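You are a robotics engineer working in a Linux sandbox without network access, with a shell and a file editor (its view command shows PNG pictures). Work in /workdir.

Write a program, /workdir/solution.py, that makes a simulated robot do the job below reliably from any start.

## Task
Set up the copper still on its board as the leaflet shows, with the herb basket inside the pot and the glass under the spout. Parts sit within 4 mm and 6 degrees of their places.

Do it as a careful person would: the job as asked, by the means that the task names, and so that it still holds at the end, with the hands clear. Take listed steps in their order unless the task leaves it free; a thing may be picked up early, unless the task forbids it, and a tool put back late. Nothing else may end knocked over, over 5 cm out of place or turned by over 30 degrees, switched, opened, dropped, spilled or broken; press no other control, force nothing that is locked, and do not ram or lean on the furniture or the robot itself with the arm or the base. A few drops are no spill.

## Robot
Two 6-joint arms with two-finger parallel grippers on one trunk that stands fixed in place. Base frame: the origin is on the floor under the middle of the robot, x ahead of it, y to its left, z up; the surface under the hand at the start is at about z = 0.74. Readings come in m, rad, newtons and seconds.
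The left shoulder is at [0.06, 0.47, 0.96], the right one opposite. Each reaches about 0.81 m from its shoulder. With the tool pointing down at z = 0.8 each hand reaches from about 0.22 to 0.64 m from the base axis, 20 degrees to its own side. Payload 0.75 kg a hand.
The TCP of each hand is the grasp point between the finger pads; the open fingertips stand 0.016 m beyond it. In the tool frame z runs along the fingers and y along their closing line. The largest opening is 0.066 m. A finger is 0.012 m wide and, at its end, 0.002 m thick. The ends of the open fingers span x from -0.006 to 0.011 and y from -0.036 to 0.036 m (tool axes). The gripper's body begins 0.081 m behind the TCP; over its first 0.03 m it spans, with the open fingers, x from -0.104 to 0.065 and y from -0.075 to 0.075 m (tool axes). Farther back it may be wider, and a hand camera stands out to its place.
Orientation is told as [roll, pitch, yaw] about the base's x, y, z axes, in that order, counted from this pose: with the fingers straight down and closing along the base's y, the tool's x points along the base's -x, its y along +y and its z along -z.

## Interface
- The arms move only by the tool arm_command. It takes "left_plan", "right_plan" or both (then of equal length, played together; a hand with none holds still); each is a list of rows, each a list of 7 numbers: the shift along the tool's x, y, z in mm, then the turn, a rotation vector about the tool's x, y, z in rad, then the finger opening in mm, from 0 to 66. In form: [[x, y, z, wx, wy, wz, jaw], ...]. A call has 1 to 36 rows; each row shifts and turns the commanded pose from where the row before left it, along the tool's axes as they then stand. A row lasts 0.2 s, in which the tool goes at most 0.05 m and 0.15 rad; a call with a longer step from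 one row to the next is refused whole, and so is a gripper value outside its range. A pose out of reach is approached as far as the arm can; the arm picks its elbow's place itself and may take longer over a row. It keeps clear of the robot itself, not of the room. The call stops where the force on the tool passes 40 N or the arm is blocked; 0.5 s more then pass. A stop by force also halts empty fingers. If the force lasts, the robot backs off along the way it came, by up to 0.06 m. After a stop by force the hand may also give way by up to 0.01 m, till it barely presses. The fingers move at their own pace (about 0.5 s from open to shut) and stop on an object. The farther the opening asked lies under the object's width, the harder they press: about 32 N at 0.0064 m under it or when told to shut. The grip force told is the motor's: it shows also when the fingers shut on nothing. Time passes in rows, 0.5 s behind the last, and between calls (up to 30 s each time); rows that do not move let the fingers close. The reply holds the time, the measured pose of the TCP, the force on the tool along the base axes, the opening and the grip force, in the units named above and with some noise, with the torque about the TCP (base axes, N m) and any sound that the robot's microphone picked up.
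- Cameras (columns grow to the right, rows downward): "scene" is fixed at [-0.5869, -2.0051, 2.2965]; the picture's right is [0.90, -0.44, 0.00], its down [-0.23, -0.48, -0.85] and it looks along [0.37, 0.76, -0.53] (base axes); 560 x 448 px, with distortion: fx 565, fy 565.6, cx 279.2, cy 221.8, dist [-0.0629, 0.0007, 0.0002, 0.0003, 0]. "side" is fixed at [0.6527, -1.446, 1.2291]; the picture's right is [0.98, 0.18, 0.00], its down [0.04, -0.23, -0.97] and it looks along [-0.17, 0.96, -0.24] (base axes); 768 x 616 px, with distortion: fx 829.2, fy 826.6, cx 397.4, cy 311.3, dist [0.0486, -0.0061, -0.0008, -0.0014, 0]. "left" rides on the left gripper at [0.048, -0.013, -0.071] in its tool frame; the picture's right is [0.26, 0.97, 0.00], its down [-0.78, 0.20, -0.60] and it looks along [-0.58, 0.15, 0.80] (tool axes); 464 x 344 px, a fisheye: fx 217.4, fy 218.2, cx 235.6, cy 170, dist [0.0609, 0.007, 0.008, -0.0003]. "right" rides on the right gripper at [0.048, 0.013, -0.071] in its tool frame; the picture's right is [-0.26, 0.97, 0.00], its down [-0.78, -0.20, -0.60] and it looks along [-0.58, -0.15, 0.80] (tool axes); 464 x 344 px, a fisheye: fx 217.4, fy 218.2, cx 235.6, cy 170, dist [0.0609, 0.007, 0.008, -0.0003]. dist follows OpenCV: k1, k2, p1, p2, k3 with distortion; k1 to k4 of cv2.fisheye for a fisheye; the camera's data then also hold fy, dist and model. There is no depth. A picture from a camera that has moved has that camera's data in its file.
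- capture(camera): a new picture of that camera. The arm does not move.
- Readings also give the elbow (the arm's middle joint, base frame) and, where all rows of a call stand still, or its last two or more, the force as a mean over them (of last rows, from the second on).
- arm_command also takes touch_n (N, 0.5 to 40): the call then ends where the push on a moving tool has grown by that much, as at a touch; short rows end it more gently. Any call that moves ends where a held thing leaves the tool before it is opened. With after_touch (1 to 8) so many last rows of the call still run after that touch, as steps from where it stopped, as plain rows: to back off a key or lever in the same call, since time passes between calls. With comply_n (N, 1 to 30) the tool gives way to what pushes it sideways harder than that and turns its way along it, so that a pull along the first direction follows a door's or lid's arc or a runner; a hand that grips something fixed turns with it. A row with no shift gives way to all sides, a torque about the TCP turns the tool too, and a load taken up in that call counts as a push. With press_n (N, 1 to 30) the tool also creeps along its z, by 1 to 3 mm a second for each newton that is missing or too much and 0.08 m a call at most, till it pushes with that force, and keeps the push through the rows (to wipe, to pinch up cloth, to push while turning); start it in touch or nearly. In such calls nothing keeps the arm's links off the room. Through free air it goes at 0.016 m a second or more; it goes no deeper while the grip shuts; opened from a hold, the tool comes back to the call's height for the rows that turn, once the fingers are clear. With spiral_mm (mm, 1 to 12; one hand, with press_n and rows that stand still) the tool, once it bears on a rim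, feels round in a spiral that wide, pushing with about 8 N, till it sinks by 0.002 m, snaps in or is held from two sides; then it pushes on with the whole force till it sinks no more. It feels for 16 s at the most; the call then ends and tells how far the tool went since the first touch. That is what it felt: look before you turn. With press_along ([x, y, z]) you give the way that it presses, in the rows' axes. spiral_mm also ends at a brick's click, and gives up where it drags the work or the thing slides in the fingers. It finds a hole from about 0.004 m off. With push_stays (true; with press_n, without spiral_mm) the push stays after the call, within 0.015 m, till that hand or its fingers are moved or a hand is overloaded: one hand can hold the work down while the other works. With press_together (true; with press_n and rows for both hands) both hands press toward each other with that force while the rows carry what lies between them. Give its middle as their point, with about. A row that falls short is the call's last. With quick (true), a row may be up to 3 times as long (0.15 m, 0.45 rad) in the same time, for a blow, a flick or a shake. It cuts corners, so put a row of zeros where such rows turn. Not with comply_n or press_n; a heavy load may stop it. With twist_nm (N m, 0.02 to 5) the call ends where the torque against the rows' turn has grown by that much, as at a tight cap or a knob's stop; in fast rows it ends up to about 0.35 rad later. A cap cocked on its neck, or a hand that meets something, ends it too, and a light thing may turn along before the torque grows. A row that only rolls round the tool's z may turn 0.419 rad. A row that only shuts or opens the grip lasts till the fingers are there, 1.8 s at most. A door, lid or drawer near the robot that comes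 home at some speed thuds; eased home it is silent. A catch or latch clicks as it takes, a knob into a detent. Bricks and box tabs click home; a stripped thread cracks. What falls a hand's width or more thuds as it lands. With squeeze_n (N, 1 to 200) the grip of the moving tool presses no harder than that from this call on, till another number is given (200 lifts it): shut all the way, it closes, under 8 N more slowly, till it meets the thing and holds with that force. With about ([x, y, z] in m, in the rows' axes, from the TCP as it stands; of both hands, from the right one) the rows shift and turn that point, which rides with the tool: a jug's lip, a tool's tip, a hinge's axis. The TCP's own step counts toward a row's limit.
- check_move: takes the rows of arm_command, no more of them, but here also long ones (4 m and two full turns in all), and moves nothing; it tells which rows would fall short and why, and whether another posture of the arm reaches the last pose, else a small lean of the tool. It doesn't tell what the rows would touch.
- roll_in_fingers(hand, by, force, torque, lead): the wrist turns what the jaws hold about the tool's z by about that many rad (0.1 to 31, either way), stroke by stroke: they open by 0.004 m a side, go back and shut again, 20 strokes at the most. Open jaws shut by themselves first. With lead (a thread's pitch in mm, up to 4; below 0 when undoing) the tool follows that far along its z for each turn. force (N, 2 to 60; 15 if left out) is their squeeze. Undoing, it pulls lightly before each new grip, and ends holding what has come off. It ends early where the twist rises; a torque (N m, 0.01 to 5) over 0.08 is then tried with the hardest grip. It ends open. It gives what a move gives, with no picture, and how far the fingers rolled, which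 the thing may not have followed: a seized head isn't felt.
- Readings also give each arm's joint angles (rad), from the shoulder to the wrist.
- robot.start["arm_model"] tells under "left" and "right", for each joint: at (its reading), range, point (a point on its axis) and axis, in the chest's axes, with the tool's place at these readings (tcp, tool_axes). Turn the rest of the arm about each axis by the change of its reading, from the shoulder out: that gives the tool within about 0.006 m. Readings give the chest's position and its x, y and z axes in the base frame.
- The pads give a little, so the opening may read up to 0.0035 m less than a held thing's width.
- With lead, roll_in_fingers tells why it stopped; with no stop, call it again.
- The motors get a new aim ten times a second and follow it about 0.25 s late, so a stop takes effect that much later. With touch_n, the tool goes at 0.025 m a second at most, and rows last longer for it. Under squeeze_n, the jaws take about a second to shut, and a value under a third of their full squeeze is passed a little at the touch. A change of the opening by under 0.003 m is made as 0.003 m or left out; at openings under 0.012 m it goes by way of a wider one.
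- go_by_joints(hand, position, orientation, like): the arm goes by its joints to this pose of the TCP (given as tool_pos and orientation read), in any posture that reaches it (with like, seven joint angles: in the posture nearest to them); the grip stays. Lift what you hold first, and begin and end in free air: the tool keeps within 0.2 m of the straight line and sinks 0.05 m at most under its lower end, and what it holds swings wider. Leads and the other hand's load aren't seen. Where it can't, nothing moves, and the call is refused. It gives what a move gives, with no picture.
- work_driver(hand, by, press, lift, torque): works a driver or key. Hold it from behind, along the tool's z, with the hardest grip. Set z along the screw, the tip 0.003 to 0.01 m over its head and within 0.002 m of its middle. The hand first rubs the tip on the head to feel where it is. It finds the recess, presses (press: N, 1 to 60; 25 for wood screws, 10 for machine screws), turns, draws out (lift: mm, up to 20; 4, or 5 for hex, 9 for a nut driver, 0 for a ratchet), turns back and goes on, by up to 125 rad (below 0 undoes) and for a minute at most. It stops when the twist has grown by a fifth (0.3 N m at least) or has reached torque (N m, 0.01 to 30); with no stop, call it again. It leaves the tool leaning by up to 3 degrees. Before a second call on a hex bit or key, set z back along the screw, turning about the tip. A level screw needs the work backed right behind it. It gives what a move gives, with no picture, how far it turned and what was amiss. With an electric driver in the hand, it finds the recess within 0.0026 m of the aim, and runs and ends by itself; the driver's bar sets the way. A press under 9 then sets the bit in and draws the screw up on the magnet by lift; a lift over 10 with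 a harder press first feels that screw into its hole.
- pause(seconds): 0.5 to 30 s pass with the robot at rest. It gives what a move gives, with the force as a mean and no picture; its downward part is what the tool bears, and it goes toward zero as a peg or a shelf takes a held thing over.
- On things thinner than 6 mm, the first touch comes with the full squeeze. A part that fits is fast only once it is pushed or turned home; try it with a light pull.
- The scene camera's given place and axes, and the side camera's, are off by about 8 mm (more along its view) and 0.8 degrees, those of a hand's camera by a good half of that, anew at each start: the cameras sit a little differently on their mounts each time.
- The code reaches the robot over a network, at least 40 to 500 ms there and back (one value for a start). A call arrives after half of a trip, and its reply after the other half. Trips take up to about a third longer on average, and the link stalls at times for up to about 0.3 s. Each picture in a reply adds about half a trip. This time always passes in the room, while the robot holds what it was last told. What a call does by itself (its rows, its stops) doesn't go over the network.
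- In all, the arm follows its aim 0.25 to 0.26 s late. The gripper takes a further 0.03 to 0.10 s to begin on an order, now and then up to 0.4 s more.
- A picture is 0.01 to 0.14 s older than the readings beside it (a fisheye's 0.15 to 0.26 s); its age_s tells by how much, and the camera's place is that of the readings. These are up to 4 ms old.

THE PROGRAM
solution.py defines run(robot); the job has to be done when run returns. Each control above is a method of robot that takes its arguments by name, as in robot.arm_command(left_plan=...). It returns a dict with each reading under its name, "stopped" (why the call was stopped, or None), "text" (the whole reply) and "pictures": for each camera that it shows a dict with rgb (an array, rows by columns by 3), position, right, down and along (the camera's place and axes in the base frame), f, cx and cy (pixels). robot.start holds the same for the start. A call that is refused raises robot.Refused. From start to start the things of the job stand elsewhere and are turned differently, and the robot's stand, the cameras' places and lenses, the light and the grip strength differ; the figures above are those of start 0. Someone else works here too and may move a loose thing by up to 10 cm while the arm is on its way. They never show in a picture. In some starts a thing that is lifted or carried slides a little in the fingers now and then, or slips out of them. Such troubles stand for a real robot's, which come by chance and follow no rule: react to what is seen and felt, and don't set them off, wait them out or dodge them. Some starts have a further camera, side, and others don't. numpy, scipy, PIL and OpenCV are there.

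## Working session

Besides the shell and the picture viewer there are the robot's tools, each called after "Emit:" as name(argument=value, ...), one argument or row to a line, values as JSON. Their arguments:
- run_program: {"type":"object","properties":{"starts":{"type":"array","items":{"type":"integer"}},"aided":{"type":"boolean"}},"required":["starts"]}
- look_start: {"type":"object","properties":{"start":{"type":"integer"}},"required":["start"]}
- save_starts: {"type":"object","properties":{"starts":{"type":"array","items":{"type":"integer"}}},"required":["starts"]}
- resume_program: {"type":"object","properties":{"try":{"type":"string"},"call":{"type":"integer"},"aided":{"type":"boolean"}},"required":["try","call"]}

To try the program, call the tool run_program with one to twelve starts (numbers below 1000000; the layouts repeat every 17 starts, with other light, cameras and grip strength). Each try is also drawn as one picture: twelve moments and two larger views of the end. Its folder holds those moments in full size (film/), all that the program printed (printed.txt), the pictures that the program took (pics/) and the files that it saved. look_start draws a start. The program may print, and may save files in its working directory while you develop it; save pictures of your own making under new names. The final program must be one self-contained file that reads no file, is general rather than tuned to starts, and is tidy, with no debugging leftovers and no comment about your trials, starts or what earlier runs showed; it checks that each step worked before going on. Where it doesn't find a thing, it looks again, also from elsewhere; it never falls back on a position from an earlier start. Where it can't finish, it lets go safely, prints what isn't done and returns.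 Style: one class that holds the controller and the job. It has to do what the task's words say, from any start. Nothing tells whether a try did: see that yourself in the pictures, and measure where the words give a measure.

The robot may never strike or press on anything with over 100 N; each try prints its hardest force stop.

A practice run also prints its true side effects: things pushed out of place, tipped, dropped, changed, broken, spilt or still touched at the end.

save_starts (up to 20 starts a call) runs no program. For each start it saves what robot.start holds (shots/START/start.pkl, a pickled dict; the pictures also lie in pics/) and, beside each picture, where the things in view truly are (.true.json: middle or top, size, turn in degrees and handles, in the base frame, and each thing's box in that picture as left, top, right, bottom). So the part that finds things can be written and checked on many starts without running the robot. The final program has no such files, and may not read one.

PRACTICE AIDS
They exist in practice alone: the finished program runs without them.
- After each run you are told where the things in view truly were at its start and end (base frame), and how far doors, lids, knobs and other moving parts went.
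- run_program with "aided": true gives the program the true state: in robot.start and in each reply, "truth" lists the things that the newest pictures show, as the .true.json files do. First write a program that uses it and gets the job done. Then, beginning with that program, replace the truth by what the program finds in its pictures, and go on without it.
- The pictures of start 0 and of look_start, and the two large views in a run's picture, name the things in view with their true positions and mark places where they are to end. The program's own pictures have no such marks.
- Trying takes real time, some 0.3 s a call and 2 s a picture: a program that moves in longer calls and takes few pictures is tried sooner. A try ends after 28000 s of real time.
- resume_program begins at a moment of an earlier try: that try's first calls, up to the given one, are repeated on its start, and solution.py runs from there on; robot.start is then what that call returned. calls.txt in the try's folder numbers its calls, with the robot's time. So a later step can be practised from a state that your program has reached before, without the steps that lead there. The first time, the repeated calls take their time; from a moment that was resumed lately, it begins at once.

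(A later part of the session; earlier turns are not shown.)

```bash
cd /workdir; cat src/6b_find.py src/6c_move.py
```

```text
    # ------------------------------------------------------------ finding things

    def best_views(self, name, pose, views, count):
        """The views that show a part at a pose best, and for each the other parts in its camera's frame."""
        shown = []
        for view in views:
            local = inverse(view.camera) @ pose
            share = in_view(view, apply(local, SHAPES[name].cloud[::5])).mean()
            if share > 0.35:
                shown.append((share ** 2 / np.linalg.norm(local[:3, 3]), len(shown), view))
        views = [view for _, _, view in sorted(shown, reverse=True)[:count]]
        return views, [[(SHAPES[other], inverse(view.camera) @ self.pose(other), 2 * MM)
                        for other in self.anchor if other != name] for view in views]

    def rate_place(self, name, pose, views, slack):
        """Fits a part near a pose in the views that show it best. Gives their support and the fitted pose."""
        fits = []
        for view, others in zip(*self.best_views(name, pose, views, 6)):
            prior = self.resting_doubt(name, pose, slack, 1.2 * slack) + spread(0.35 * slack, 0.06 * slack)
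            fit = fit_shape(view, SHAPES[name], inverse(view.camera) @ pose, prior, others)
            if fit and fit.count >= 25:
                fits.append((fit.support, view.camera @ fit.pose))
            if len(fits) == 3 or len(fits) == 2 and max(fits[0][0], fits[1][0]) < 0.4:
                break
        if not fits:
            return 0, pose
        found = np.median([gap(pose, fitted) for _, fitted in fits], 0)
        scatter = np.mean([np.linalg.norm(gap(pose, fitted)[:3] - found[:3]) for _, fitted in fits])
        fitted = pose @ nudge(found)
        pose = frame([*fitted[:2, 3], pose[2, 3]]) @ spin(heading(fitted @ inverse(pose))) @ frame(axes=pose[:3, :3])
        support = np.mean([support for support, _ in fits])
        return support - 25 * max(scatter - 2 * MM, 0) - 0.04 * (3 - len(fits)), pose

    def rate_fallen(self, name, pose, views):
        """Like rate_place, for a part that may lie askew and on other things."""
        deviations = np.array([6 * MM] * 3 + [6 * DEG if name == "pipe" else 11 * DEG] * 3)
        deviations[5] *= {"pipe": 1, "trivet": 3}.get(name, 0)
        pose = fit_in_views(SHAPES[name], pose, *self.best_views(name, pose, views, 4), deviations)
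        return self.rate_place(name, pose, views, 2.0)

    def best_turn(self, name, pose, views):
        """Turns a nearly round part so that its legs or its spout lie on edges. Also tells how clearly."""
        angles = turns_of(name, 5 * DEG)
        scores = np.zeros(len(angles))
        thin = shape(*SHAPES[name].solids[1:] if name == "trivet" else SHAPES[name].solids[2:])
        for view in views:
            local = inverse(view.camera) @ pose
            if np.linalg.norm(local[:3, 3]) > 0.5 or in_view(view, apply(local, SHAPES[name].cloud[::5])).mean() < 0.5:
                continue
            others = [(SHAPES[other], inverse(view.camera) @ self.pose(other), MM)
                      for other in self.anchor if other != name]
            fit = fit_shape(view, shape(SHAPES[name].solids[0]), local, spread([3, 3, 2], [0.5, 0.5, 0.01]), others)
            if not fit or fit.support < 0.45:
                continue
            for i, angle in enumerate(angles):
                turned_pose = fit.pose @ spin(angle)
                points, normals = visible_edges(view, thin, turned_pose,
                                                others + [(shape(SHAPES[name].solids[0]), fit.pose, MM)], 2.0)
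                if len(points):
                    strength = edge_scores(view, turned_pose, points, normals, np.zeros((1, 6)), 1.3)[0]
                    scores[i] += len(points) * (strength - 0.3)
        best = scores.argmax()
        rival = scores[np.abs(wrapped(angles - angles[best], PERIOD[name])) > 25 * DEG].max()
        return pose @ spin(angles[best]), scores[best] - max(rival, 0)

    def resting_doubt(self, name, pose, shift, turn):
        """The covariance of a part at rest, given deviations in mm and degrees along the table."""
        loose = 2.0 if lean(pose) > 4 * DEG else 0.8 if name == "pipe" else 0.1
        turn = turn if name in PERIOD or loose > 1 else 0.01
        about_middle = carried(frame(-apply(pose, middle_of(name))) @ pose)
        return about_middle @ spread([shift, shift, loose], [loose, loose, turn]) @ about_middle.T

    def search(self, names, views, centre=None, fallen=False):
        """Looks for parts in views whose cameras are known, all over the table or round a centre."""
        side = 0.8 if fallen else 0.68
        low, high = np.array([0.2, -side, TABLE + 2 * MM]), np.array([0.86, side, TABLE + 0.15])
        if centre is not None:
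            low[:2], high[:2] = centre[:2] - 0.26, centre[:2] + 0.26
        volumes = colour_volumes(views, {COLOUR_OF[name] for name in names}, low, high)
        for name in names:
            volume, found = self.unexplained(volumes[COLOUR_OF[name]], low), []
            for score, pose in likely_places(SHAPES[name], stances(name, False), volume, low,
                                             16 if name == "thermometer" else 6):
                if not self.overlaps(name, pose):
                    found.append((score, *self.rate_place(name, pose, views, 4.0)))
            if fallen:
                lying = [raised(pose, height) for pose in stances(name, True) + stances(name, False)[:1]
                         for height in (0, 0.018)]
                for score, pose in likely_places(SHAPES[name], lying, volume, low, 14):
                    support, pose = self.rate_fallen(name, pose, views)
                    if not self.overlaps(name, pose):
                        found.append((score, support - 0.03, pose))
                if name in PARTS and self.has_seat(name):
                    found.append((0.3, *self.rate_fallen(name, self.seat(name), views)))
            found = [place for place in found if place[1] > (0.42 if name == "thermometer" else 0.48)]
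            if found:
                pose = max(found, key=lambda place: 0.3 * place[0] + place[1])[2]
                if name in ("trivet", "cooler"):
                    pose, self.clarity[name] = self.best_turn(name, pose, views)
                self.believe(name, pose, self.resting_doubt(name, pose, 4, 4) + spread(fallen, fallen))

    def unexplained(self, volume, low):
        """A colour volume without the cells that known parts fill."""
        volume, cells = volume.copy(), np.argwhere(volume > 0.1)
        for name in self.anchor:
            filled = distance_to(SHAPES[name], apply(inverse(self.pose(name)), cells * CELL + low), CELL) < 2 * MM
            volume[tuple(cells[filled].T)] = 0
        return volume

    def overlaps(self, name, pose):
        """Whether a part at this pose would stand inside another."""
        cloud = apply(pose, SHAPES[name].cloud[::3])
        return any((distance_to(SHAPES[other], apply(inverse(self.pose(other)), cloud), MM) < -2 * MM).mean() > 0.12
                   for other in self.anchor if other != name)

    def replay(self, views, names):
        """Fits parts to earlier views, then gives each view its camera anew. Tells how well the fits were borne out."""
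        now, supports = dict(self.joints), []
        for view in views:
            for hand in HANDS:
                self.moved_to(hand, view.joints[hand])
            fits = self.study(view.hand, view, names)
            supports += [fit.support for fit in fits.values() if fit.good]
        for view in views:
            self.moved_to(view.hand, view.joints[view.hand])
            view.camera = self.camera_slopes(view.hand)[0]
        for hand in HANDS:
            self.moved_to(hand, now[hand])
        return sum(supports)

    def find_board(self, views):
        """Tries the likely places of the board in turn; the arms' errors are not known yet."""
        before = self.state.copy(), self.doubt.copy()
        best = (0, None, *before)
        low, high = np.array([0.25, -0.45, TABLE + 2 * MM]), np.array([0.8, 0.45, TABLE + 0.13])
        volume = colour_volumes(views, ["dark wood"], low, high)["dark wood"]
        for _, pose in likely_places(SHAPES["board"], stances("board", False), volume, low, 5):
            for pose in (pose, pose @ spin(np.pi)):
                for order in (views, views[::-1]):
                    self.state, self.doubt = before[0].copy(), before[1].copy()
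                    self.believe("board", pose, self.resting_doubt("board", pose, 15, 5))
                    score = self.replay(order, ["board"])
                    if score > best[0]:
                        best = score, pose, self.state, self.doubt
                    if best[0] > 0.62 * len(views):
                        self.anchor["board"], self.state, self.doubt = best[1:]
                        return
        if best[0] < 0.35 * len(views):
            self.anchor.pop("board", None)
            self.state, self.doubt = before
            raise Failure("the board was not found")
        self.anchor["board"], self.state, self.doubt = best[1:]

    def make_sense(self, views, middle):
        """Finds the board in the views of the table's middle, and then all else."""
        for view in middle:
            self.study_fingers(view.hand, view)
        for view in views:
            mask_fingers(view, self.mount(view.hand), OPEN)
        self.replay(views, [])
        self.find_board(middle)
        self.replay([view for view in views if not any(view is other for other in middle)], ["board"])
        self.replay(views, [])
        for _ in range(2):
            missing = [name for name in COLOUR_OF if name not in self.anchor]
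            self.search(missing, views)
            self.replay(views, missing)

    # ------------------------------------------------------------ moving

    def postures(self, hand, tools):
        """The true joint angles for true tool frames."""
        return joints_for(hand, inverse(self.arm_base(hand)) @ tools)

    def strains(self, hand, tools, spare=0.0):
        return strain(self.postures(hand, tools) - self.arm_errors(hand)[1], spare)

    def reading_for(self, hand, tool):
        """The joint readings at which the tool is truly at a frame."""
        _, zero, _, _, flange, wander, _ = self.arm_errors(hand)
        true = joints = self.postures(hand, tool @ inverse(nudge(flange + wander)))
        for _ in range(2):
            joints = true - self.joint_slack(hand, joints)[0]
        return joints - zero

    def aim_for(self, hand, joints, way):
        """The commanded frame that brings the joints to these readings, each going its way (-1, 0 or 1)."""
        chain = linkage(hand, joints)
        middle, band = servo_lag(weight_torques(hand, chain), self.load_torques(hand, chain))
        rising, falling = self.lag[hand]
        return linkage(hand, joints + middle + way * band + ((1 + way) * rising + (1 - way) * falling) / 2).tool

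    def note(self, reply):
        self.reading = reply
        for hand in HANDS:
            self.moved_to(hand, self.read_joints(hand))
            self.width[hand] = reply[hand + "_grip_width"]

    def send(self, hand, aims, **options):
        """Plays commanded frames as rows; tells whether the arm went all the way."""
        frames = [self.command[hand]]
        for aim in aims:
            frames += between(frames[-1], aim, 0.048, 0.145)
        for first in range(0, len(frames) - 1, 36):
            batch = frames[first:first + 37]
            rows = [[*(gap(a, b) / [MM, MM, MM, 1, 1, 1]).tolist(), float(self.jaw[hand] / MM)]
                    for a, b in zip(batch, batch[1:])]
            self.note(self.robot.arm_command(**{hand + "_plan": rows}, **options))
            self.command[hand] = batch[-1]
            if self.reading["stopped"] or "out of reach" in self.reading["text"]:
                self.command[hand] = self.read_pose(hand)
                return False
        return True

    def drive(self, hand, stages, pace=1.0, learn=True):
        """Moves through stages of true tool frames, easing in and out of each, and comes to rest at the last."""
        aims, joints = [], self.joints[hand]
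        for stage in stages:
            path = np.array([joints] + [self.reading_for(hand, tool) for tool in stage])
            tools = [linkage(hand, q).tool for q in path]
            steps = [np.linalg.norm(gap(a, b).reshape(2, 3), axis=1) / [0.034, 0.12] for a, b in zip(tools, tools[1:])]
            length = np.r_[0, np.cumsum(np.max(steps, 1) + 1e-9)]
            t = np.linspace(0, 1, int(1.5 * length[-1] / pace) + 2)
            rows = np.transpose([np.interp(length[-1] * t * t * (3 - 2 * t), length, column) for column in path.T])
            ways = np.sign(np.diff(rows, axis=0)) * (np.ptp(rows, axis=0) > 0.0006)
            aims += [self.aim_for(hand, q, way) for q, way in zip(rows[1:], ways)]
            joints = rows[-1]
        if not self.send(hand, aims + [aims[-1]] * 2 + [self.aim_for(hand, joints, 0)]):
            raise Failure(f"the {hand} arm was stopped")
        if learn:
            miss = np.clip(joints - self.joints[hand], -0.03, 0.03)
            self.lag[hand] += 0.7 * miss * np.array([ways[-1] > 0, ways[-1] < 0])

    def glide(self, hand, tool, pace=0.5, learn=True):
        """Moves the tool on a straight line."""
        self.drive(hand, [between(self.tool(hand), tool, 0.008, 0.05)], pace, learn)

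    def settle(self, hand, tool, tolerance, pace=0.5):
        """Glides to a frame, and makes up for what the soft joints fell short of it."""
        for _ in range(4):
            self.glide(hand, tool, pace)
            if np.linalg.norm(gap(self.tool(hand), tool) * [1, 1, 1, 0.05, 0.05, 0.05]) < tolerance:
                break

    def set_jaw(self, hand, opening, **options):
        self.jaw[hand] = float(np.clip(opening, 0, OPEN))
        self.send(hand, [self.command[hand]] * 3, **options)

    def take_control(self, hand):
        """Sets the commanded frame, which rows only change, to a known one."""
        aim = self.aim_for(hand, self.joints[hand], 0)
        self.note(self.robot.go_by_joints(
            hand=hand, position=aim[:3, 3].tolist(), like=np.insert(self.joints[hand], 2, 0).tolist(),
            orientation=Rotation.from_matrix(aim[:3, :3] @ FINGERS_DOWN).as_euler("xyz").tolist()))
        self.command[hand] = aim

    # ------------------------------------------------------------ routes

    def clouds(self, without=()):
        """Points on all parts that stand on the table."""
        return np.concatenate([[UP * TABLE], self.unsafe] + [
            apply(self.pose(name), SHAPES[name].cloud) for name in self.anchor
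            if name not in without and name not in self.held_by])

    def scene(self, hand, without=()):
        """Points on everything that a hand has to keep clear of."""
        other, load = OTHER[hand], self.load_of(OTHER[hand])
        scene = np.r_[self.clouds(without), arm_cloud(other, self.tool(other), self.width[other])]
        return scene if load is None or load in without else np.r_[scene, apply(self.pose(load), SHAPES[load].cloud)]

    def sweep(self, hand, start, goal):
        """Tool frames on the way by the joints, or None; a load is tipped no more than both ends ask for."""
        first, last = self.postures(hand, np.array([start, goal]))
        base, tools = self.arm_base(hand), []
        for t in np.linspace(0, 1, int(np.abs((last - first) * [1, 1, 1, 0.5, 0.5, 0.4]).max() / 0.03) + 2)[1:]:
            tool = base @ linkage(hand, first + t * (last - first)).tool
            if self.load_of(hand):
                up = tool[:3, :3] @ unit((1 - t) * start[2, :3] + t * goal[2, :3])
                upright = rotation(unit(np.cross(up, UP)) * np.arccos(np.clip(up[2], -1, 1))) @ tool[:3, :3]
                tool = frame(apply(tool, -UP * WRIST), upright) @ frame(UP * WRIST)
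            tools.append(tool)
        steps = np.abs(np.diff(np.r_[[first], self.postures(hand, np.array(tools))], axis=0))
        smooth = np.isfinite(self.strains(hand, np.array(tools), -0.1)[2:]).all() and steps.max() < 0.25
        return tools if smooth else None

    def escapes(self, hand, tool):
        """Frames above a tool frame and drawn back from it."""
        inward = unit((SHOULDER[hand] - apply(tool, -UP * WRIST)) * [1, 1, 0])
        shifts = [(0.04, 0), (0.09, 0), (0.16, 0), (0.05, 0.04), (0.11, 0.06), (0.19, 0.08), (0.27, 0.13), (0.02, 0.1),
                  (0.1, 0.17)]
        tools = np.array([frame(UP * up + inward * back) @ tool for up, back in shifts] + [backed(tool, 0.07)])
        return list(tools[np.isfinite(self.strains(hand, tools))])

    def route(self, hand, goal, margin=0.02):
        """Stages from here to a goal: the shortest way over a few frames whose sweeps are free. None if there is none."""
        start, scene, name = self.tool(hand), self.scene(hand), self.load_of(hand)
        load = name and (SHAPES[name], self.own_pose(name))
        nodes = [start, goal, *self.escapes(hand, start), *self.escapes(hand, goal)] + [PARK[hand]] * (not name)
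        width = max(self.width[hand], self.jaw[hand])
        ends = [(end, room(hand, end, width, scene, load)) for end in (start, goal)]

        def is_free(tool):
            needed = min(clear - 1.5 * MM + 0.2 * np.linalg.norm(gap(end, tool) * [1, 1, 1, 0.1, 0.1, 0.1])
                         for end, clear in ends)
            return room(hand, tool, width, scene, load) >= min(margin, needed)

        joints = self.postures(hand, np.array(nodes))
        lengths = np.linalg.norm((joints[:, None] - joints) * [1, 1, 1, 0.3, 0.3, 0.2], axis=-1) + 0.08
        for i, node in enumerate(nodes[2:], 2):
            if not is_free(node):
                lengths[i], lengths[:, i] = np.inf, np.inf
        sweeps = {}
        while True:
            before = dijkstra(lengths, indices=0, return_predecessors=True)[1]
            if before[1] < 0:
                return None
            legs = [(before[1], 1)]
            while legs[0][0] != 0:
                legs.insert(0, (before[legs[0][0]], legs[0][0]))
            for leg in (leg for leg in legs if leg not in sweeps):
                tools = self.sweep(hand, nodes[leg[0]], nodes[leg[1]])
                if tools is None or not all(is_free(tool) for tool in tools[1::4] + tools):
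                    lengths[leg] = np.inf
                    break
                sweeps[leg] = tools
            else:
                return [sweeps[leg] for leg in legs]

    def travel(self, hand, goal):
        for margin, pace in ((0.02, 1.0), (0.012, 0.8), (0.007, 0.6), (0.003, 0.4)):
            stages = self.route(hand, goal, margin)
            if stages:
                return self.drive(hand, stages, min(pace, 0.75) if self.load_of(hand) else pace)
        raise Failure(f"the {hand} arm finds no free way")

    def park(self, hand):
        if np.linalg.norm(gap(self.tool(hand), PARK[hand])[:3]) > 0.03:
            self.travel(hand, PARK[hand])
```

```bash
cd /workdir; cat src/6d_plan.py
```

```text
    # ------------------------------------------------------------ planning

    def has_seat(self, name):
        return PARTS[name].support in self.anchor and (name != "pipe" or "cooler" in self.anchor)

    def seat(self, name):
        """Where a part belongs, by the places of the parts that bear it."""
        part = PARTS[name]
        support = self.pose(part.support)
        if name != "pipe":
            return frame(apply(support, part.seat + UP * part.entry) - UP * part.entry) @ spin(heading(support))
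        top, inlet = (apply(self.pose(below), UP * SHAPES[below].high[2]) for below in ("head", "cooler"))
        span = inlet - top
        height = top[2] - SHAPES["head"].high[2] + part.seat[2]
        return frame([*(top + 0.3 * span)[:2], height]) @ spin(np.arctan2(span[1], span[0])) @ frame(
            [-0.3 * PIPE_SPAN * MM, 0, 0])

    def reach_costs(self, hand, tools, lift):
        return (self.strains(hand, tools) + 0.4 * self.strains(hand, raised(tools, lift), -0.04)
                + 0.2 * self.strains(hand, backed(tools), -0.04))

    def hold_costs(self, hand, holds, pose, lift, scene):
        """Adds to the costs of holds on a part what it takes to reach it at a pose, to lift it, and to back off."""
        frames, openings, costs = holds
        tools = pose @ frames
        costs = costs + self.reach_costs(hand, tools, lift)
        for failed in self.shunned[hand]:
            costs += 1.5 * np.exp(-((tools - failed) ** 2 * [3, 3, 3, 300]).sum((1, 2)))
        scene = scene[(np.linalg.norm(scene - pose[:3, 3], axis=1) < 0.36) | (scene[:, 2] > 0.9)]
        for i in np.flatnonzero(np.isfinite(costs)):
            clear = np.inf
            for tool in (tools[i], backed(tools[i], 0.02), backed(tools[i]), raised(tools[i], lift)):
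                if clear > 0:
                    clear = min(clear, room(hand, tool, openings[i], scene))
            costs[i] += 2.5 * max(1 - clear / 0.016, 0) ** 2 + 2 * (clear < 2 * MM) if clear > 0 else np.inf
        return costs

    def present_holds(self, name):
        """The hold that a hand has on a part, for each turn that leaves the part as it is."""
        frames = np.array([turn @ inverse(self.own_pose(name)) for turn in same_turns(name)])
        return frames, np.full(len(frames), self.width[self.held_by[name]] + LEAST_RELEASE), np.zeros(len(frames))

    def release_opening(self, hand):
        """How wide the fingers may open where they are."""
        scene = self.scene(hand, [self.load_of(hand)])
        openings = np.minimum(self.width[hand] + np.array([0.014, 0.011, 0.008, LEAST_RELEASE]), OPEN)
        return next((wide for wide in openings if hand_room(self.tool(hand), wide, scene) > 2 * MM), openings[-1])

    def stopovers(self, name, scene):
        """Poses at which a part can change hands: in the air, or on the free table if it stands safely."""
        turns = [spin(angle) for angle in turns_of(name, 15 * DEG)] if name in PERIOD else [np.eye(4)]
        tree, model = cKDTree(scene), SHAPES[name]
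        if name in ("pipe", "thermometer"):
            middles = [(x, y, z) for x in (0.33, 0.42, 0.51) for y in (-0.22, -0.11, 0, 0.11, 0.22) for z in (0.95, 1.03)]
            poses = [frame(middle) @ turn @ frame(-(model.low + model.high) / 2) for middle in middles for turn in turns]
            return [pose for pose in poses if tree.query(apply(pose, model.cloud[::9]))[0].min() > 0.06]
        spots = free_spots(name, scene)
        return [frame(spot) @ turn for spot in spots[::len(spots) * len(turns) // 1200 + 1] for turn in turns]

    def handover_cost(self, name, pose, giver, holds, giving, taking):
        """The best pair of holds that keeps two hands apart: its cost and the giver's hold."""
        part, taker = PARTS[name], OTHER[giver]
        best = np.inf, 0
        for i in np.argsort(giving)[:40]:
            if giving[i] + taking.min() >= best[0]:
                break
            arm = arm_cloud(giver, pose @ holds[0][i], holds[1][i], 1)
            for j in np.argsort(taking)[:80]:
                if giving[i] + taking[j] >= best[0]:
                    break
                clear = min(hand_room(backed(pose @ part.frames[j], back), part.opening[j], arm) for back in (0, 0.03))
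                if clear > 4 * MM:
                    best = min(best, (giving[i] + taking[j] + 1.5 * max(1 - clear / 0.014, 0) ** 2, i))
        return best

    def best_way(self, name, holds):
        """Chooses a hand and one of its holds, and the stopover that the part needs on its way, if any."""
        scene, seat, lift = self.clouds([name]), self.seat(name), PARTS[name].entry + HOVER
        best = SimpleNamespace(cost=np.inf)
        for hand in holds:
            costs = self.hold_costs(hand, holds[hand], seat, lift, scene)
            if costs.min() < best.cost:
                best = SimpleNamespace(cost=costs.min(), hand=hand, hold=costs.argmin(), stopover=None)
        if best.cost < STOPOVER_COST + 0.3:
            return best
        part, onward = graspable(name), {}
        for hand in HANDS:
            placing = self.hold_costs(hand, (part.frames, part.width + LEAST_RELEASE, part.cost), seat, lift, scene)
            onward[hand] = part.frames, part.opening, best_of_kind(name, placing)

        def least(hand, frames, _, costs, pose):
            usable = np.isfinite(costs)
            return (costs[usable] + self.strains(hand, pose @ frames[usable])).min(initial=np.inf)

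        ranked = []
        for pose in self.stopovers(name, scene):
            aloft = pose[2, 3] > TABLE + 0.02
            second = {hand: least(hand, *onward[hand], pose) for hand in HANDS}
            for giver in holds:
                taker = OTHER[giver] if aloft else min(HANDS, key=second.get)
                near = 0.1 * np.linalg.norm(pose[:3, 3] - seat[:3, 3])
                ranked.append((least(giver, *holds[giver], pose) + second[taker] + near, len(ranked), pose, giver, taker))
        for rank, (cost, _, pose, giver, taker) in enumerate(sorted(ranked)[:40]):
            if cost + STOPOVER_COST >= best.cost or rank >= 8 and np.isfinite(best.cost):
                break
            giving = self.hold_costs(giver, holds[giver], pose, HOVER, scene)
            taking = self.hold_costs(taker, onward[taker], pose, HOVER, scene)
            cost, hold = giving.min() + taking.min(), giving.argmin()
            if pose[2, 3] > TABLE + 0.02:
                cost, hold = self.handover_cost(name, pose, giver, holds[giver], giving, taking)
            if cost + STOPOVER_COST < best.cost:
                best = SimpleNamespace(cost=cost + STOPOVER_COST, hand=giver, hold=hold, stopover=pose)
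        if not np.isfinite(best.cost):
            raise Failure(f"no hand can bring the {name} to its place")
        return best

    def best_grasp(self, name):
        """The hand and the grasp with which to take a part, from the table or from the other hand."""
        part, pose, giver = graspable(name), self.pose(name), self.held_by.get(name)
        scene = self.clouds([name])
        if giver:
            scene = np.r_[scene, arm_cloud(giver, self.tool(giver), self.width[giver] + LEAST_RELEASE, 1)]
        holds, lift = (part.frames, part.opening, part.cost), 0 if giver else self.lift_for(name)
        taking = {hand: self.hold_costs(hand, holds, pose, lift, scene) for hand in HANDS if hand != giver}
        way = self.best_way(name, {hand: (part.frames, part.width + LEAST_RELEASE, best_of_kind(name, costs))
                                   for hand, costs in taking.items()})
        return way.hand, name, np.where(part.kind == part.kind[way.hold], taking[way.hand], np.inf).argmin()

    def lift_for(self, name):
        """How far a part has to rise to come free of what it stands in."""
        in_seat = self.has_seat(name) and np.linalg.norm(self.pose(name)[:3, 3] - self.seat(name)[:3, 3]) < 0.03
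        return HOVER + (PARTS[name].entry if in_seat or name == "pipe" else 0)

    def watch(self, hand, target, subjects, earlier=(), keep_clear=(), distances=(0.17, 0.21, 0.26, 0.32), dip=0.5):
        """Brings a camera to where it sees parts round a target well, across the earlier lines of sight, and looks."""
        self.jaw[hand] = OPEN
        tools, ways, distance = viewpoints(self.mount(hand), target, np.array(distances))
        travel = np.linalg.norm((self.postures(hand, tools) - self.joints[hand]) * [1, 1, 1, 0.3, 0.3, 0.3], axis=1)
        costs = (self.strains(hand, tools, 0.05) + 6 * distance + 1.5 * (np.arcsin(-ways[:, 2]) - dip) ** 2 + 0.15 * travel
                 + sum(2 * (unit(ways[:, :2]) @ unit(way[:2])) ** 2 + 2 * np.exp(10 * (ways @ way - 1))
                       for way in earlier))
        other = OTHER[hand]
        scene = np.concatenate([self.scene(hand)] + [arm_cloud(other, tool, OPEN) for tool in keep_clear])
        marks = {}
        for name in subjects:
            cloud = apply(self.pose(name), SHAPES[name].cloud)
            marks[name] = cloud[np.argsort(np.linalg.norm(cloud - target, axis=1))[:240:10]]
        screens = [(name, SHAPES[name], inverse(self.pose(name))) for name in self.anchor] + [
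            (None, model, inverse(pose)) for model, pose in hand_pieces(self.tool(other), self.width[other])]

        def hidden(name, tool):
            eye, own = (tool @ self.mount(hand))[:3, 3], [(None, model, inverse(pose)) for model, pose in hand_pieces(tool, OPEN)[1:]]
            return np.any([blocked(model, apply(back, eye), apply(back, marks[name]))
                           for screen, model, back in screens + own if screen not in subjects], 0).mean()

        choices = []
        for i in np.argsort(costs)[:np.isfinite(costs).sum()][:500]:
            if len(choices) >= 40 or choices and min(choices)[0] < costs[i]:
                break
            if room(hand, tools[i], OPEN, scene) > 0.024:
                choices.append((costs[i] + 4 * max((hidden(name, tools[i]) for name in subjects), default=0), i))
        for _, i in sorted(choices)[:5]:
            stages = self.route(hand, tools[i])
            with suppress(Failure):
                if stages:
                    self.drive(hand, stages)
                    view = self.look(hand)
                    view.way = ways[i]
                    return view
        raise Failure(f"the {hand} camera finds no place to look from")
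```

```bash
cd /workdir; cat src/6e_job.py
```

```text
    # ------------------------------------------------------------ looking for things

    def tour(self):
        """Takes pictures all over the table with both hands."""
        views = []
        for hand in HANDS:
            self.jaw[hand] = OPEN
            self.park(hand)
        for hand in HANDS:
            for x, y, z, azimuth, tilt in SURVEY:
                tool = frame([x, y * SIDE[hand], z], aimed(azimuth * SIDE[hand] * DEG, tilt * DEG))
                with suppress(Failure):
                    if room(hand, tool, OPEN, self.scene(hand)) > 0.025:
                        self.travel(hand, tool)
                        views.append(self.look(hand) if self.anchor else self.picture(hand))
            self.park(hand)
        return views

    def survey(self):
        views = self.tour()
        self.make_sense(views, [view for hand in HANDS for view in [v for v in views if v.hand == hand][:3]])

    def nearest_free_hand(self, point):
        return min((hand for hand in HANDS if not self.load_of(hand)), key=lambda hand: np.linalg.norm(SHOULDER[hand] - point))

    def lose(self, name):
        """Forgets a part's pose, all but the spot round which to look for it."""
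        if name in self.anchor:
            self.last_seen[name] = np.r_[apply(self.pose(name), middle_of(name))[:2], TABLE]
            del self.anchor[name]
            self.held_by.pop(name, None)
            self.done.discard(name)

    def look_round(self, name, centre):
        """Looks for a part round a spot, from more and more sides, and stays above where it may be."""
        views, near = [], self.nearest_free_hand(centre)
        area = np.mgrid[-0.16:0.16:0.01, -0.16:0.16:0.01, 0:1].reshape(3, -1).T
        self.unsafe = centre + UP * SHAPES[name].high[2] + area[np.linalg.norm(area, axis=1) < 0.16]
        for round_of_looks in ((near, near, near), (near, OTHER[near], OTHER[near])):
            for hand in round_of_looks:
                with suppress(Failure):
                    self.park(OTHER[hand])
                    views.append(self.watch(hand, centre, [], [view.way for view in views],
                                            distances=(0.25, 0.3, 0.36, 0.42), dip=0.9))
            self.search([name], views, centre, fallen=True)
            if name in self.anchor:
                break
        self.unsafe = area[:0]
        return views

    def find_again(self, name):
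        """Looks for a part round the spot where it was last seen, and then everywhere."""
        self.searches[name] += 1
        views = self.look_round(name, self.last_seen[name]) if name in self.last_seen else []
        if name not in self.anchor:
            views += self.tour()
            self.replay(views, list(self.anchor))
            self.search([name], views, fallen=True)
        if name in self.anchor:
            self.replay(views, [name])
            self.searches[name] = 0

    def take_stock(self):
        """Sees to it that all things on the table are where they are thought to be."""
        for name in [name for name in self.anchor if self.suspicion[name] > SUSPECT]:
            self.suspicion[name] = 0
            if name == "board" or name in self.done:
                self.inspect(name, [self.nearest_free_hand(self.pose(name)[:3, 3])])
            else:
                self.lose(name)
        for name in COLOUR_OF:
            while name not in self.anchor and self.searches[name] < (1 if name in ("holder", "rest") else 2):
                self.find_again(name)

    def make_out_spout(self):
        """Looks at the cooler from all sides until it is clear where its spout points."""
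        views = []
        while self.clarity["cooler"] < 15:
            if len(views) == 6:
                raise Failure("the cooler's spout cannot be made out")
            middle = apply(self.pose("cooler"), UP * 0.03)
            views.append(self.watch(self.nearest_free_hand(middle), middle, ["cooler"], [view.way for view in views],
                                    dip=0.7))
            pose, self.clarity["cooler"] = self.best_turn("cooler", self.pose("cooler"), views)
            self.believe("cooler", pose, self.resting_doubt("cooler", pose, 2, 4))

    def sees(self, hand, name):
        fit = self.look(hand).fits.get(name)
        return bool(fit and fit.good)

    def confirm(self, hand, name):
        """Makes sure that a part is where it is thought to be, or near it. One in the fingers is still there."""
        for shift, turn in [(0, 0), (4, 4)] + [(8, 15)] * (name in self.held_by):
            self.loosen(name, self.play_of(name, shift, turn) * (shift > 0))
            if self.sees(hand, name):
                return
        if name not in self.held_by or self.is_empty(self.held_by[name], name):
            raise Lost(name)

    def inspect(self, name, hands):
        """Makes sure of a part's pose from where the hands are, or else from other places."""
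        if any([self.sees(hand, name) for hand in hands]):
            return
        ways, top = [], apply(self.pose(name), UP * SHAPES[name].high[2] * 0.7)
        self.loosen(name, spread(3, 3))
        for hand in (*hands, *hands):
            with suppress(Failure):
                view = self.watch(hand, top, [name], ways)
                ways.append(view.way)
                if name in view.fits and view.fits[name].good:
                    return
        raise Lost(name)

    def play_of(self, name, shift, turn):
        """The covariance of a part that may have shifted and turned by so many mm and degrees."""
        if name not in self.held_by:
            return self.resting_doubt(name, self.pose(name), shift, turn)
        about_pads = carried(frame(-PAD) @ self.own_pose(name))
        return about_pads @ spread([shift, 0.3 * shift, shift], [0.4 * turn, turn, 0.4 * turn]) @ about_pads.T

    # ------------------------------------------------------------ handling

    def approach(self, hand, name, grasp):
        """Brings the open fingers round a part, looking again at each step."""
        afar = raised(backed(self.pose(name) @ grasp, 0.09), 0.03)
        if np.isfinite(self.strains(hand, afar)) and room(hand, afar, self.jaw[hand], self.scene(hand)) > 0.02:
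            self.travel(hand, afar)
            self.confirm(hand, name)
        self.travel(hand, backed(self.pose(name) @ grasp))
        self.confirm(hand, name)
        if max(self.suspicion[other] for other in self.anchor) > SUSPECT:
            raise Failure("something else is not where it was")
        outside = self.tool(hand)
        try:
            for back, tolerance in ((0.024, 2 * MM), (0, 1.2 * MM)):
                self.settle(hand, backed(self.pose(name) @ grasp, back), tolerance)
                self.confirm(hand, name)
            if np.linalg.norm(gap(self.tool(hand), self.pose(name) @ grasp)[:3]) > 1.5 * MM:
                self.settle(hand, self.pose(name) @ grasp, MM)
        except Failure:
            self.glide(hand, outside)
            raise

    def pick(self, hand, name, index):
        """Takes a part from the table, from its seat or from the other hand."""
        part, giver, lift = PARTS[name], self.held_by.get(name), self.lift_for(name)
        if not giver:
            self.park(OTHER[hand])
        self.jaw[hand], self.attempt = part.opening[index], (hand, self.pose(name) @ part.frames[index])
        self.approach(hand, name, part.frames[index])
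        in_hand = inverse(self.tool(hand)) @ self.pose(name)
        self.set_jaw(hand, 0)
        if not -7 * MM < self.width[hand] - part.width[index] < 3 * MM:
            self.set_jaw(hand, part.opening[index])
            self.glide(hand, backed(self.tool(hand)))
            raise Failure(f"the fingers did not close on the {name}")
        self.believe(name, in_hand, spread(0.5, 0.5), hand)
        if giver:
            self.set_jaw(giver, self.release_opening(giver))
            self.glide(giver, backed(self.tool(giver)))
        else:
            self.glide(hand, raised(self.tool(hand), lift), learn=False)
        self.loosen(name, self.play_of(name, 1.5, 5))
        self.confirm(hand, name)

    def is_empty(self, hand, name):
        return self.width[hand] < max(0.3 * PARTS[name].width.min(), 2 * MM)

    def check_hold(self, hand, name):
        """Finds out how a part sits in the fingers after a move."""
        if self.is_empty(hand, name):
            raise Lost(name)
        self.loosen(name, self.play_of(name, 0.5, 1.5))
        self.confirm(hand, name)

    def lined_up(self, name, target):
        """The pose of a held part, leaning as it does, at which its leads are where they are at the target."""
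        pose, leads = self.pose(name), PARTS[name].leads
        now, wanted = apply(pose, leads), apply(target, leads)
        a, b = ((points - points.mean(0))[:, :2] @ [1, 1j] for points in (now, wanted))
        return frame(wanted.mean(0)) @ spin(np.angle((b * a.conj()).sum())) @ frame(-now.mean(0)) @ pose

    def offset(self, name, target):
        """How far a part's leads are beside their places at the target, and how far above them."""
        misses = apply(self.pose(name), PARTS[name].leads) - apply(target, PARTS[name].leads)
        return np.linalg.norm(misses[:, :2], axis=1).max(), misses[:, 2].max()

    def bring(self, hand, name, target, tolerance, upright=False, **options):
        goal = target if upright else self.lined_up(name, target)
        self.settle(hand, goal @ inverse(self.own_pose(name)), tolerance, **options)
        self.loosen(name, self.play_of(name, 0.1, 0.3))

    def insert(self, hand, name, turn):
        """Lowers a held part into its seat while the other hand's camera watches."""
        part = PARTS[name]
        subjects = [name, part.support] + ["cooler"] * (name == "pipe")
        distances = (0.13,) * (name in ("basket", "thermometer")) + (0.17, 0.21, 0.26, 0.32)

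        def above(height):
            return raised(self.seat(name) @ turn, height)

        self.travel(hand, above(part.entry + HOVER) @ inverse(self.own_pose(name)))
        self.check_hold(hand, name)
        mouth = apply(above(part.entry + 0.004), part.leads).mean(0)
        last = above(0) @ inverse(self.own_pose(name))
        ways = []
        for attempt in range(4):
            ways.append(self.watch(OTHER[hand], mouth, subjects, ways[-1:], [last, backed(last)], distances).way)
            self.bring(hand, name, above(part.entry + (0.004 if attempt else 0.009)), MM, upright=True)
            self.look(hand)
            if attempt and self.line_up(hand, name, subjects, above):
                if self.lower(hand, name, above):
                    return self.let_go(hand, name)
                self.glide(hand, raised(self.tool(hand), 0.007 - self.offset(name, above(part.entry))[1]), 0.3, False)
                self.check_hold(hand, name)
            if max(self.suspicion[subject] for subject in subjects[1:]) > SUSPECT:
                break
        raise Failure(f"the {name} does not go into its seat")

    def line_up(self, hand, name, subjects, above):
        """Brings a part right over its seat; tells whether the watching camera bears that out."""
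        entry = PARTS[name].entry
        for _ in range(6):
            fits = self.look(OTHER[hand]).fits
            unsure = [subject for subject in subjects if subject in fits and fits[subject].support < 0.42]
            beside, over = self.offset(name, above(entry))
            for subject in unsure:
                self.loosen(subject, self.play_of(subject, 2, 5))
            if not unsure:
                if beside < 0.8 * MM and over < 5.5 * MM:
                    break
                self.bring(hand, name, above(entry + 0.003), 0.7 * MM, upright=lean(self.pose(name)) > 2 * DEG)
            self.look(hand)
        return not unsure

    def lower(self, hand, name, above):
        """Lowers a part step by step; tells whether it went down to its seat."""
        entry = PARTS[name].entry
        heights = np.linspace(entry - 0.006, -MM, int(entry / 0.025) + 2) if entry > 0.008 else [-MM]
        for height in heights:
            self.glide(hand, self.lined_up(name, above(height)) @ inverse(self.own_pose(name)), 0.2, learn=False)
            self.loosen(name, self.play_of(name, 1, 1.5))
            self.look(hand)
            self.look(OTHER[hand])
            beside, over = self.offset(name, above(max(height, 0)))
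            if beside > 2.8 * MM or over > (4.5 if height > 0 else 3.5) * MM:
                return False
        return True

    def let_go(self, hand, name):
        pose = self.pose(name) if lean(self.pose(name)) > 0.3 else levelled(self.pose(name))
        self.set_jaw(hand, self.release_opening(hand))
        self.believe(name, pose, spread(1.5, 4 if name == "thermometer" else [1, 1, 2]))
        self.look(hand)
        self.glide(hand, backed(self.tool(hand)))

    def set_down(self, hand, name, pose):
        """Stands a held part on the table."""
        self.travel(hand, raised(pose, HOVER) @ inverse(self.own_pose(name)))
        self.check_hold(hand, name)
        self.bring(hand, name, raised(pose, 0.005), MM, upright=True)
        self.look(hand)
        self.glide(hand, self.lined_up(name, pose) @ inverse(self.own_pose(name)), 0.2, learn=False)
        self.let_go(hand, name)
        self.inspect(name, [hand])

    def put_away(self, hand, name):
        """Puts a held part on a free spot of the table, lying if it cannot stand."""
        scene, grip = self.clouds(), inverse(self.own_pose(name))
        lying = {"pipe": [[np.pi / 2, 0, 0], [-np.pi / 2, 0, 0]], "thermometer": [[63 * DEG, 0, 0]]}
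        rests = [laid(name, turn) @ same for turn in lying.get(name, [np.zeros(3)]) for same in same_turns(name)[::8]]
        poses = np.array([frame([*spot[:2], 0]) @ spin(angle) @ rest for spot in free_spots(name, scene)[::3]
                          for angle in np.arange(0, 6.28, 0.5) for rest in rests]).reshape(-1, 4, 4)
        costs = self.reach_costs(hand, poses @ grip, HOVER)
        for i in np.argsort(costs)[:min(np.isfinite(costs).sum(), 3000):10]:
            if room(hand, poses[i] @ grip, self.release_opening(hand), scene) > 2 * MM:
                return self.set_down(hand, name, poses[i])
        raise Failure(f"there is no room for the {name}")

    def withdraw(self, hand):
        """Opens an empty hand and takes it up and out of the way."""
        if not self.load_of(hand):
            self.set_jaw(hand, max(self.jaw[hand], self.release_opening(hand)))
            above = [tool for tool in self.escapes(hand, self.tool(hand)) if tool[2, 3] < 1.05]
            if above and self.tool(hand)[2, 3] < 0.92:
                with suppress(Failure):
                    self.travel(hand, max(above, key=lambda tool: tool[2, 3]))
            self.park(hand)

    def deliver(self, name):
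        """Takes a held part to its seat, or as far as a stopover."""
        hand = self.held_by[name]
        self.park(OTHER[hand])
        holds = self.present_holds(name)
        way = self.best_way(name, {hand: holds})
        turn = same_turns(name)[way.hold]
        self.attempt = hand, (self.seat(name) if way.stopover is None else way.stopover) @ holds[0][way.hold]
        if way.stopover is None:
            self.insert(hand, name, turn)
            self.inspect(name, [hand, OTHER[hand]])
        elif way.stopover[2, 3] < TABLE + 0.02:
            self.set_down(hand, name, way.stopover @ turn)
        else:
            self.travel(hand, way.stopover @ holds[0][way.hold])
            self.check_hold(hand, name)
            self.pick(*self.best_grasp(name))

    def is_home(self, name):
        """Whether a part sits in its seat; one that did so is allowed for the unrest of its estimate."""
        if name in self.held_by or name not in self.anchor or not self.has_seat(name):
            return False
        seat, pose = self.seat(name), self.pose(name)
        turn = wrapped(heading(pose) - heading(seat), PERIOD[name]) if name in PERIOD else 0
        shift, angle = (5.5 * MM, 6 * DEG) if name in self.done else (3.5 * MM, 4 * DEG)
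        return np.linalg.norm(pose[:3, 3] - seat[:3, 3]) < shift and max(abs(turn), lean(pose)) < angle

    def next_part(self):
        """The first part of the leaflet that is not in its place; one in the fingers goes first."""
        self.done = {name for name in PARTS if self.is_home(name)}
        return next((name for name in [*self.held_by, *PARTS] if name not in self.done), None)

    def advance(self, name):
        """Does the next thing that brings a part nearer to its seat."""
        if name in self.held_by:
            earlier = list(PARTS)[:list(PARTS).index(name)]
            if self.done >= set(earlier) and all(self.suspicion[other] < SUSPECT for other in earlier + ["board"]):
                return self.deliver(name)
            return self.put_away(self.held_by[name], name)
        self.take_stock()
        if name not in self.anchor or not self.has_seat(name):
            raise Impasse(f"the {name} or its seat is nowhere to be seen")
        if name == self.next_part():
            if name == "cooler":
                self.make_out_spout()
            self.pick(*self.best_grasp(name))

    def review(self):
        """Looks at the finished still from both sides."""
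        for name in PARTS:
            self.loosen(name, spread(0.7, 0.7))
        for hand in HANDS:
            self.park(OTHER[hand])
            middle = apply(self.pose("board"), UP * 0.15)
            ways = []
            for _ in range(2):
                ways.append(self.watch(hand, middle, ["pipe", "glass"], ways, distances=(0.28, 0.34, 0.4), dip=0.4).way)
        self.take_stock()

    def recover(self, failure):
        """After a failed step: draws empty hands back, and notes what has gone missing."""
        if self.attempt:
            self.shunned[self.attempt[0]].append(self.attempt[1])
        lost = [failure.name] if isinstance(failure, Lost) and failure.name not in self.held_by else []
        for name, hand in list(self.held_by.items()):
            self.set_jaw(hand, 0)
            if self.is_empty(hand, name):
                self.lose(name)
        for hand in HANDS:
            if not self.load_of(hand):
                with suppress(Failure):
                    self.withdraw(hand)
        for name in lost:
            self.lose(name)

    def assemble(self):
        """Works through the leaflet until a last look finds all parts in their places."""
        steps, reviewed = Counter(), False
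        while True:
            name, self.attempt = self.next_part(), None
            steps[name] += 1
            if name is None and (reviewed or steps[name] > 4):
                return
            if steps[name] > 16:
                raise Impasse(f"the {name} cannot be brought to its place")
            try:
                self.advance(name) if name else self.review()
                reviewed = name is None
            except Failure as failure:
                print(f"Trouble with the {name or 'last look'}: {failure}")
                self.recover(failure)

    def finish(self):
        """Puts down what is still held, takes the hands away and tells what is not done."""
        for name, hand in list(self.held_by.items()):
            for _ in range(3):
                with suppress(Failure, self.robot.Refused):
                    if name in self.held_by:
                        self.put_away(hand, name)
        for hand in HANDS:
            with suppress(Failure, self.robot.Refused):
                self.withdraw(hand)
        undone = [name for name in PARTS if not self.is_home(name)]
        print("Not in place: " + ", ".join(undone) if undone else "The still is set up.")

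    def build(self):
        try:
            for hand in HANDS:
                self.take_control(hand)
            self.survey()
            self.assemble()
        except (Impasse, Failure, self.robot.Refused) as reason:
            print(f"Giving up: {reason}")
        self.finish()


def run(robot):
    StillBuilder(robot).build()
```

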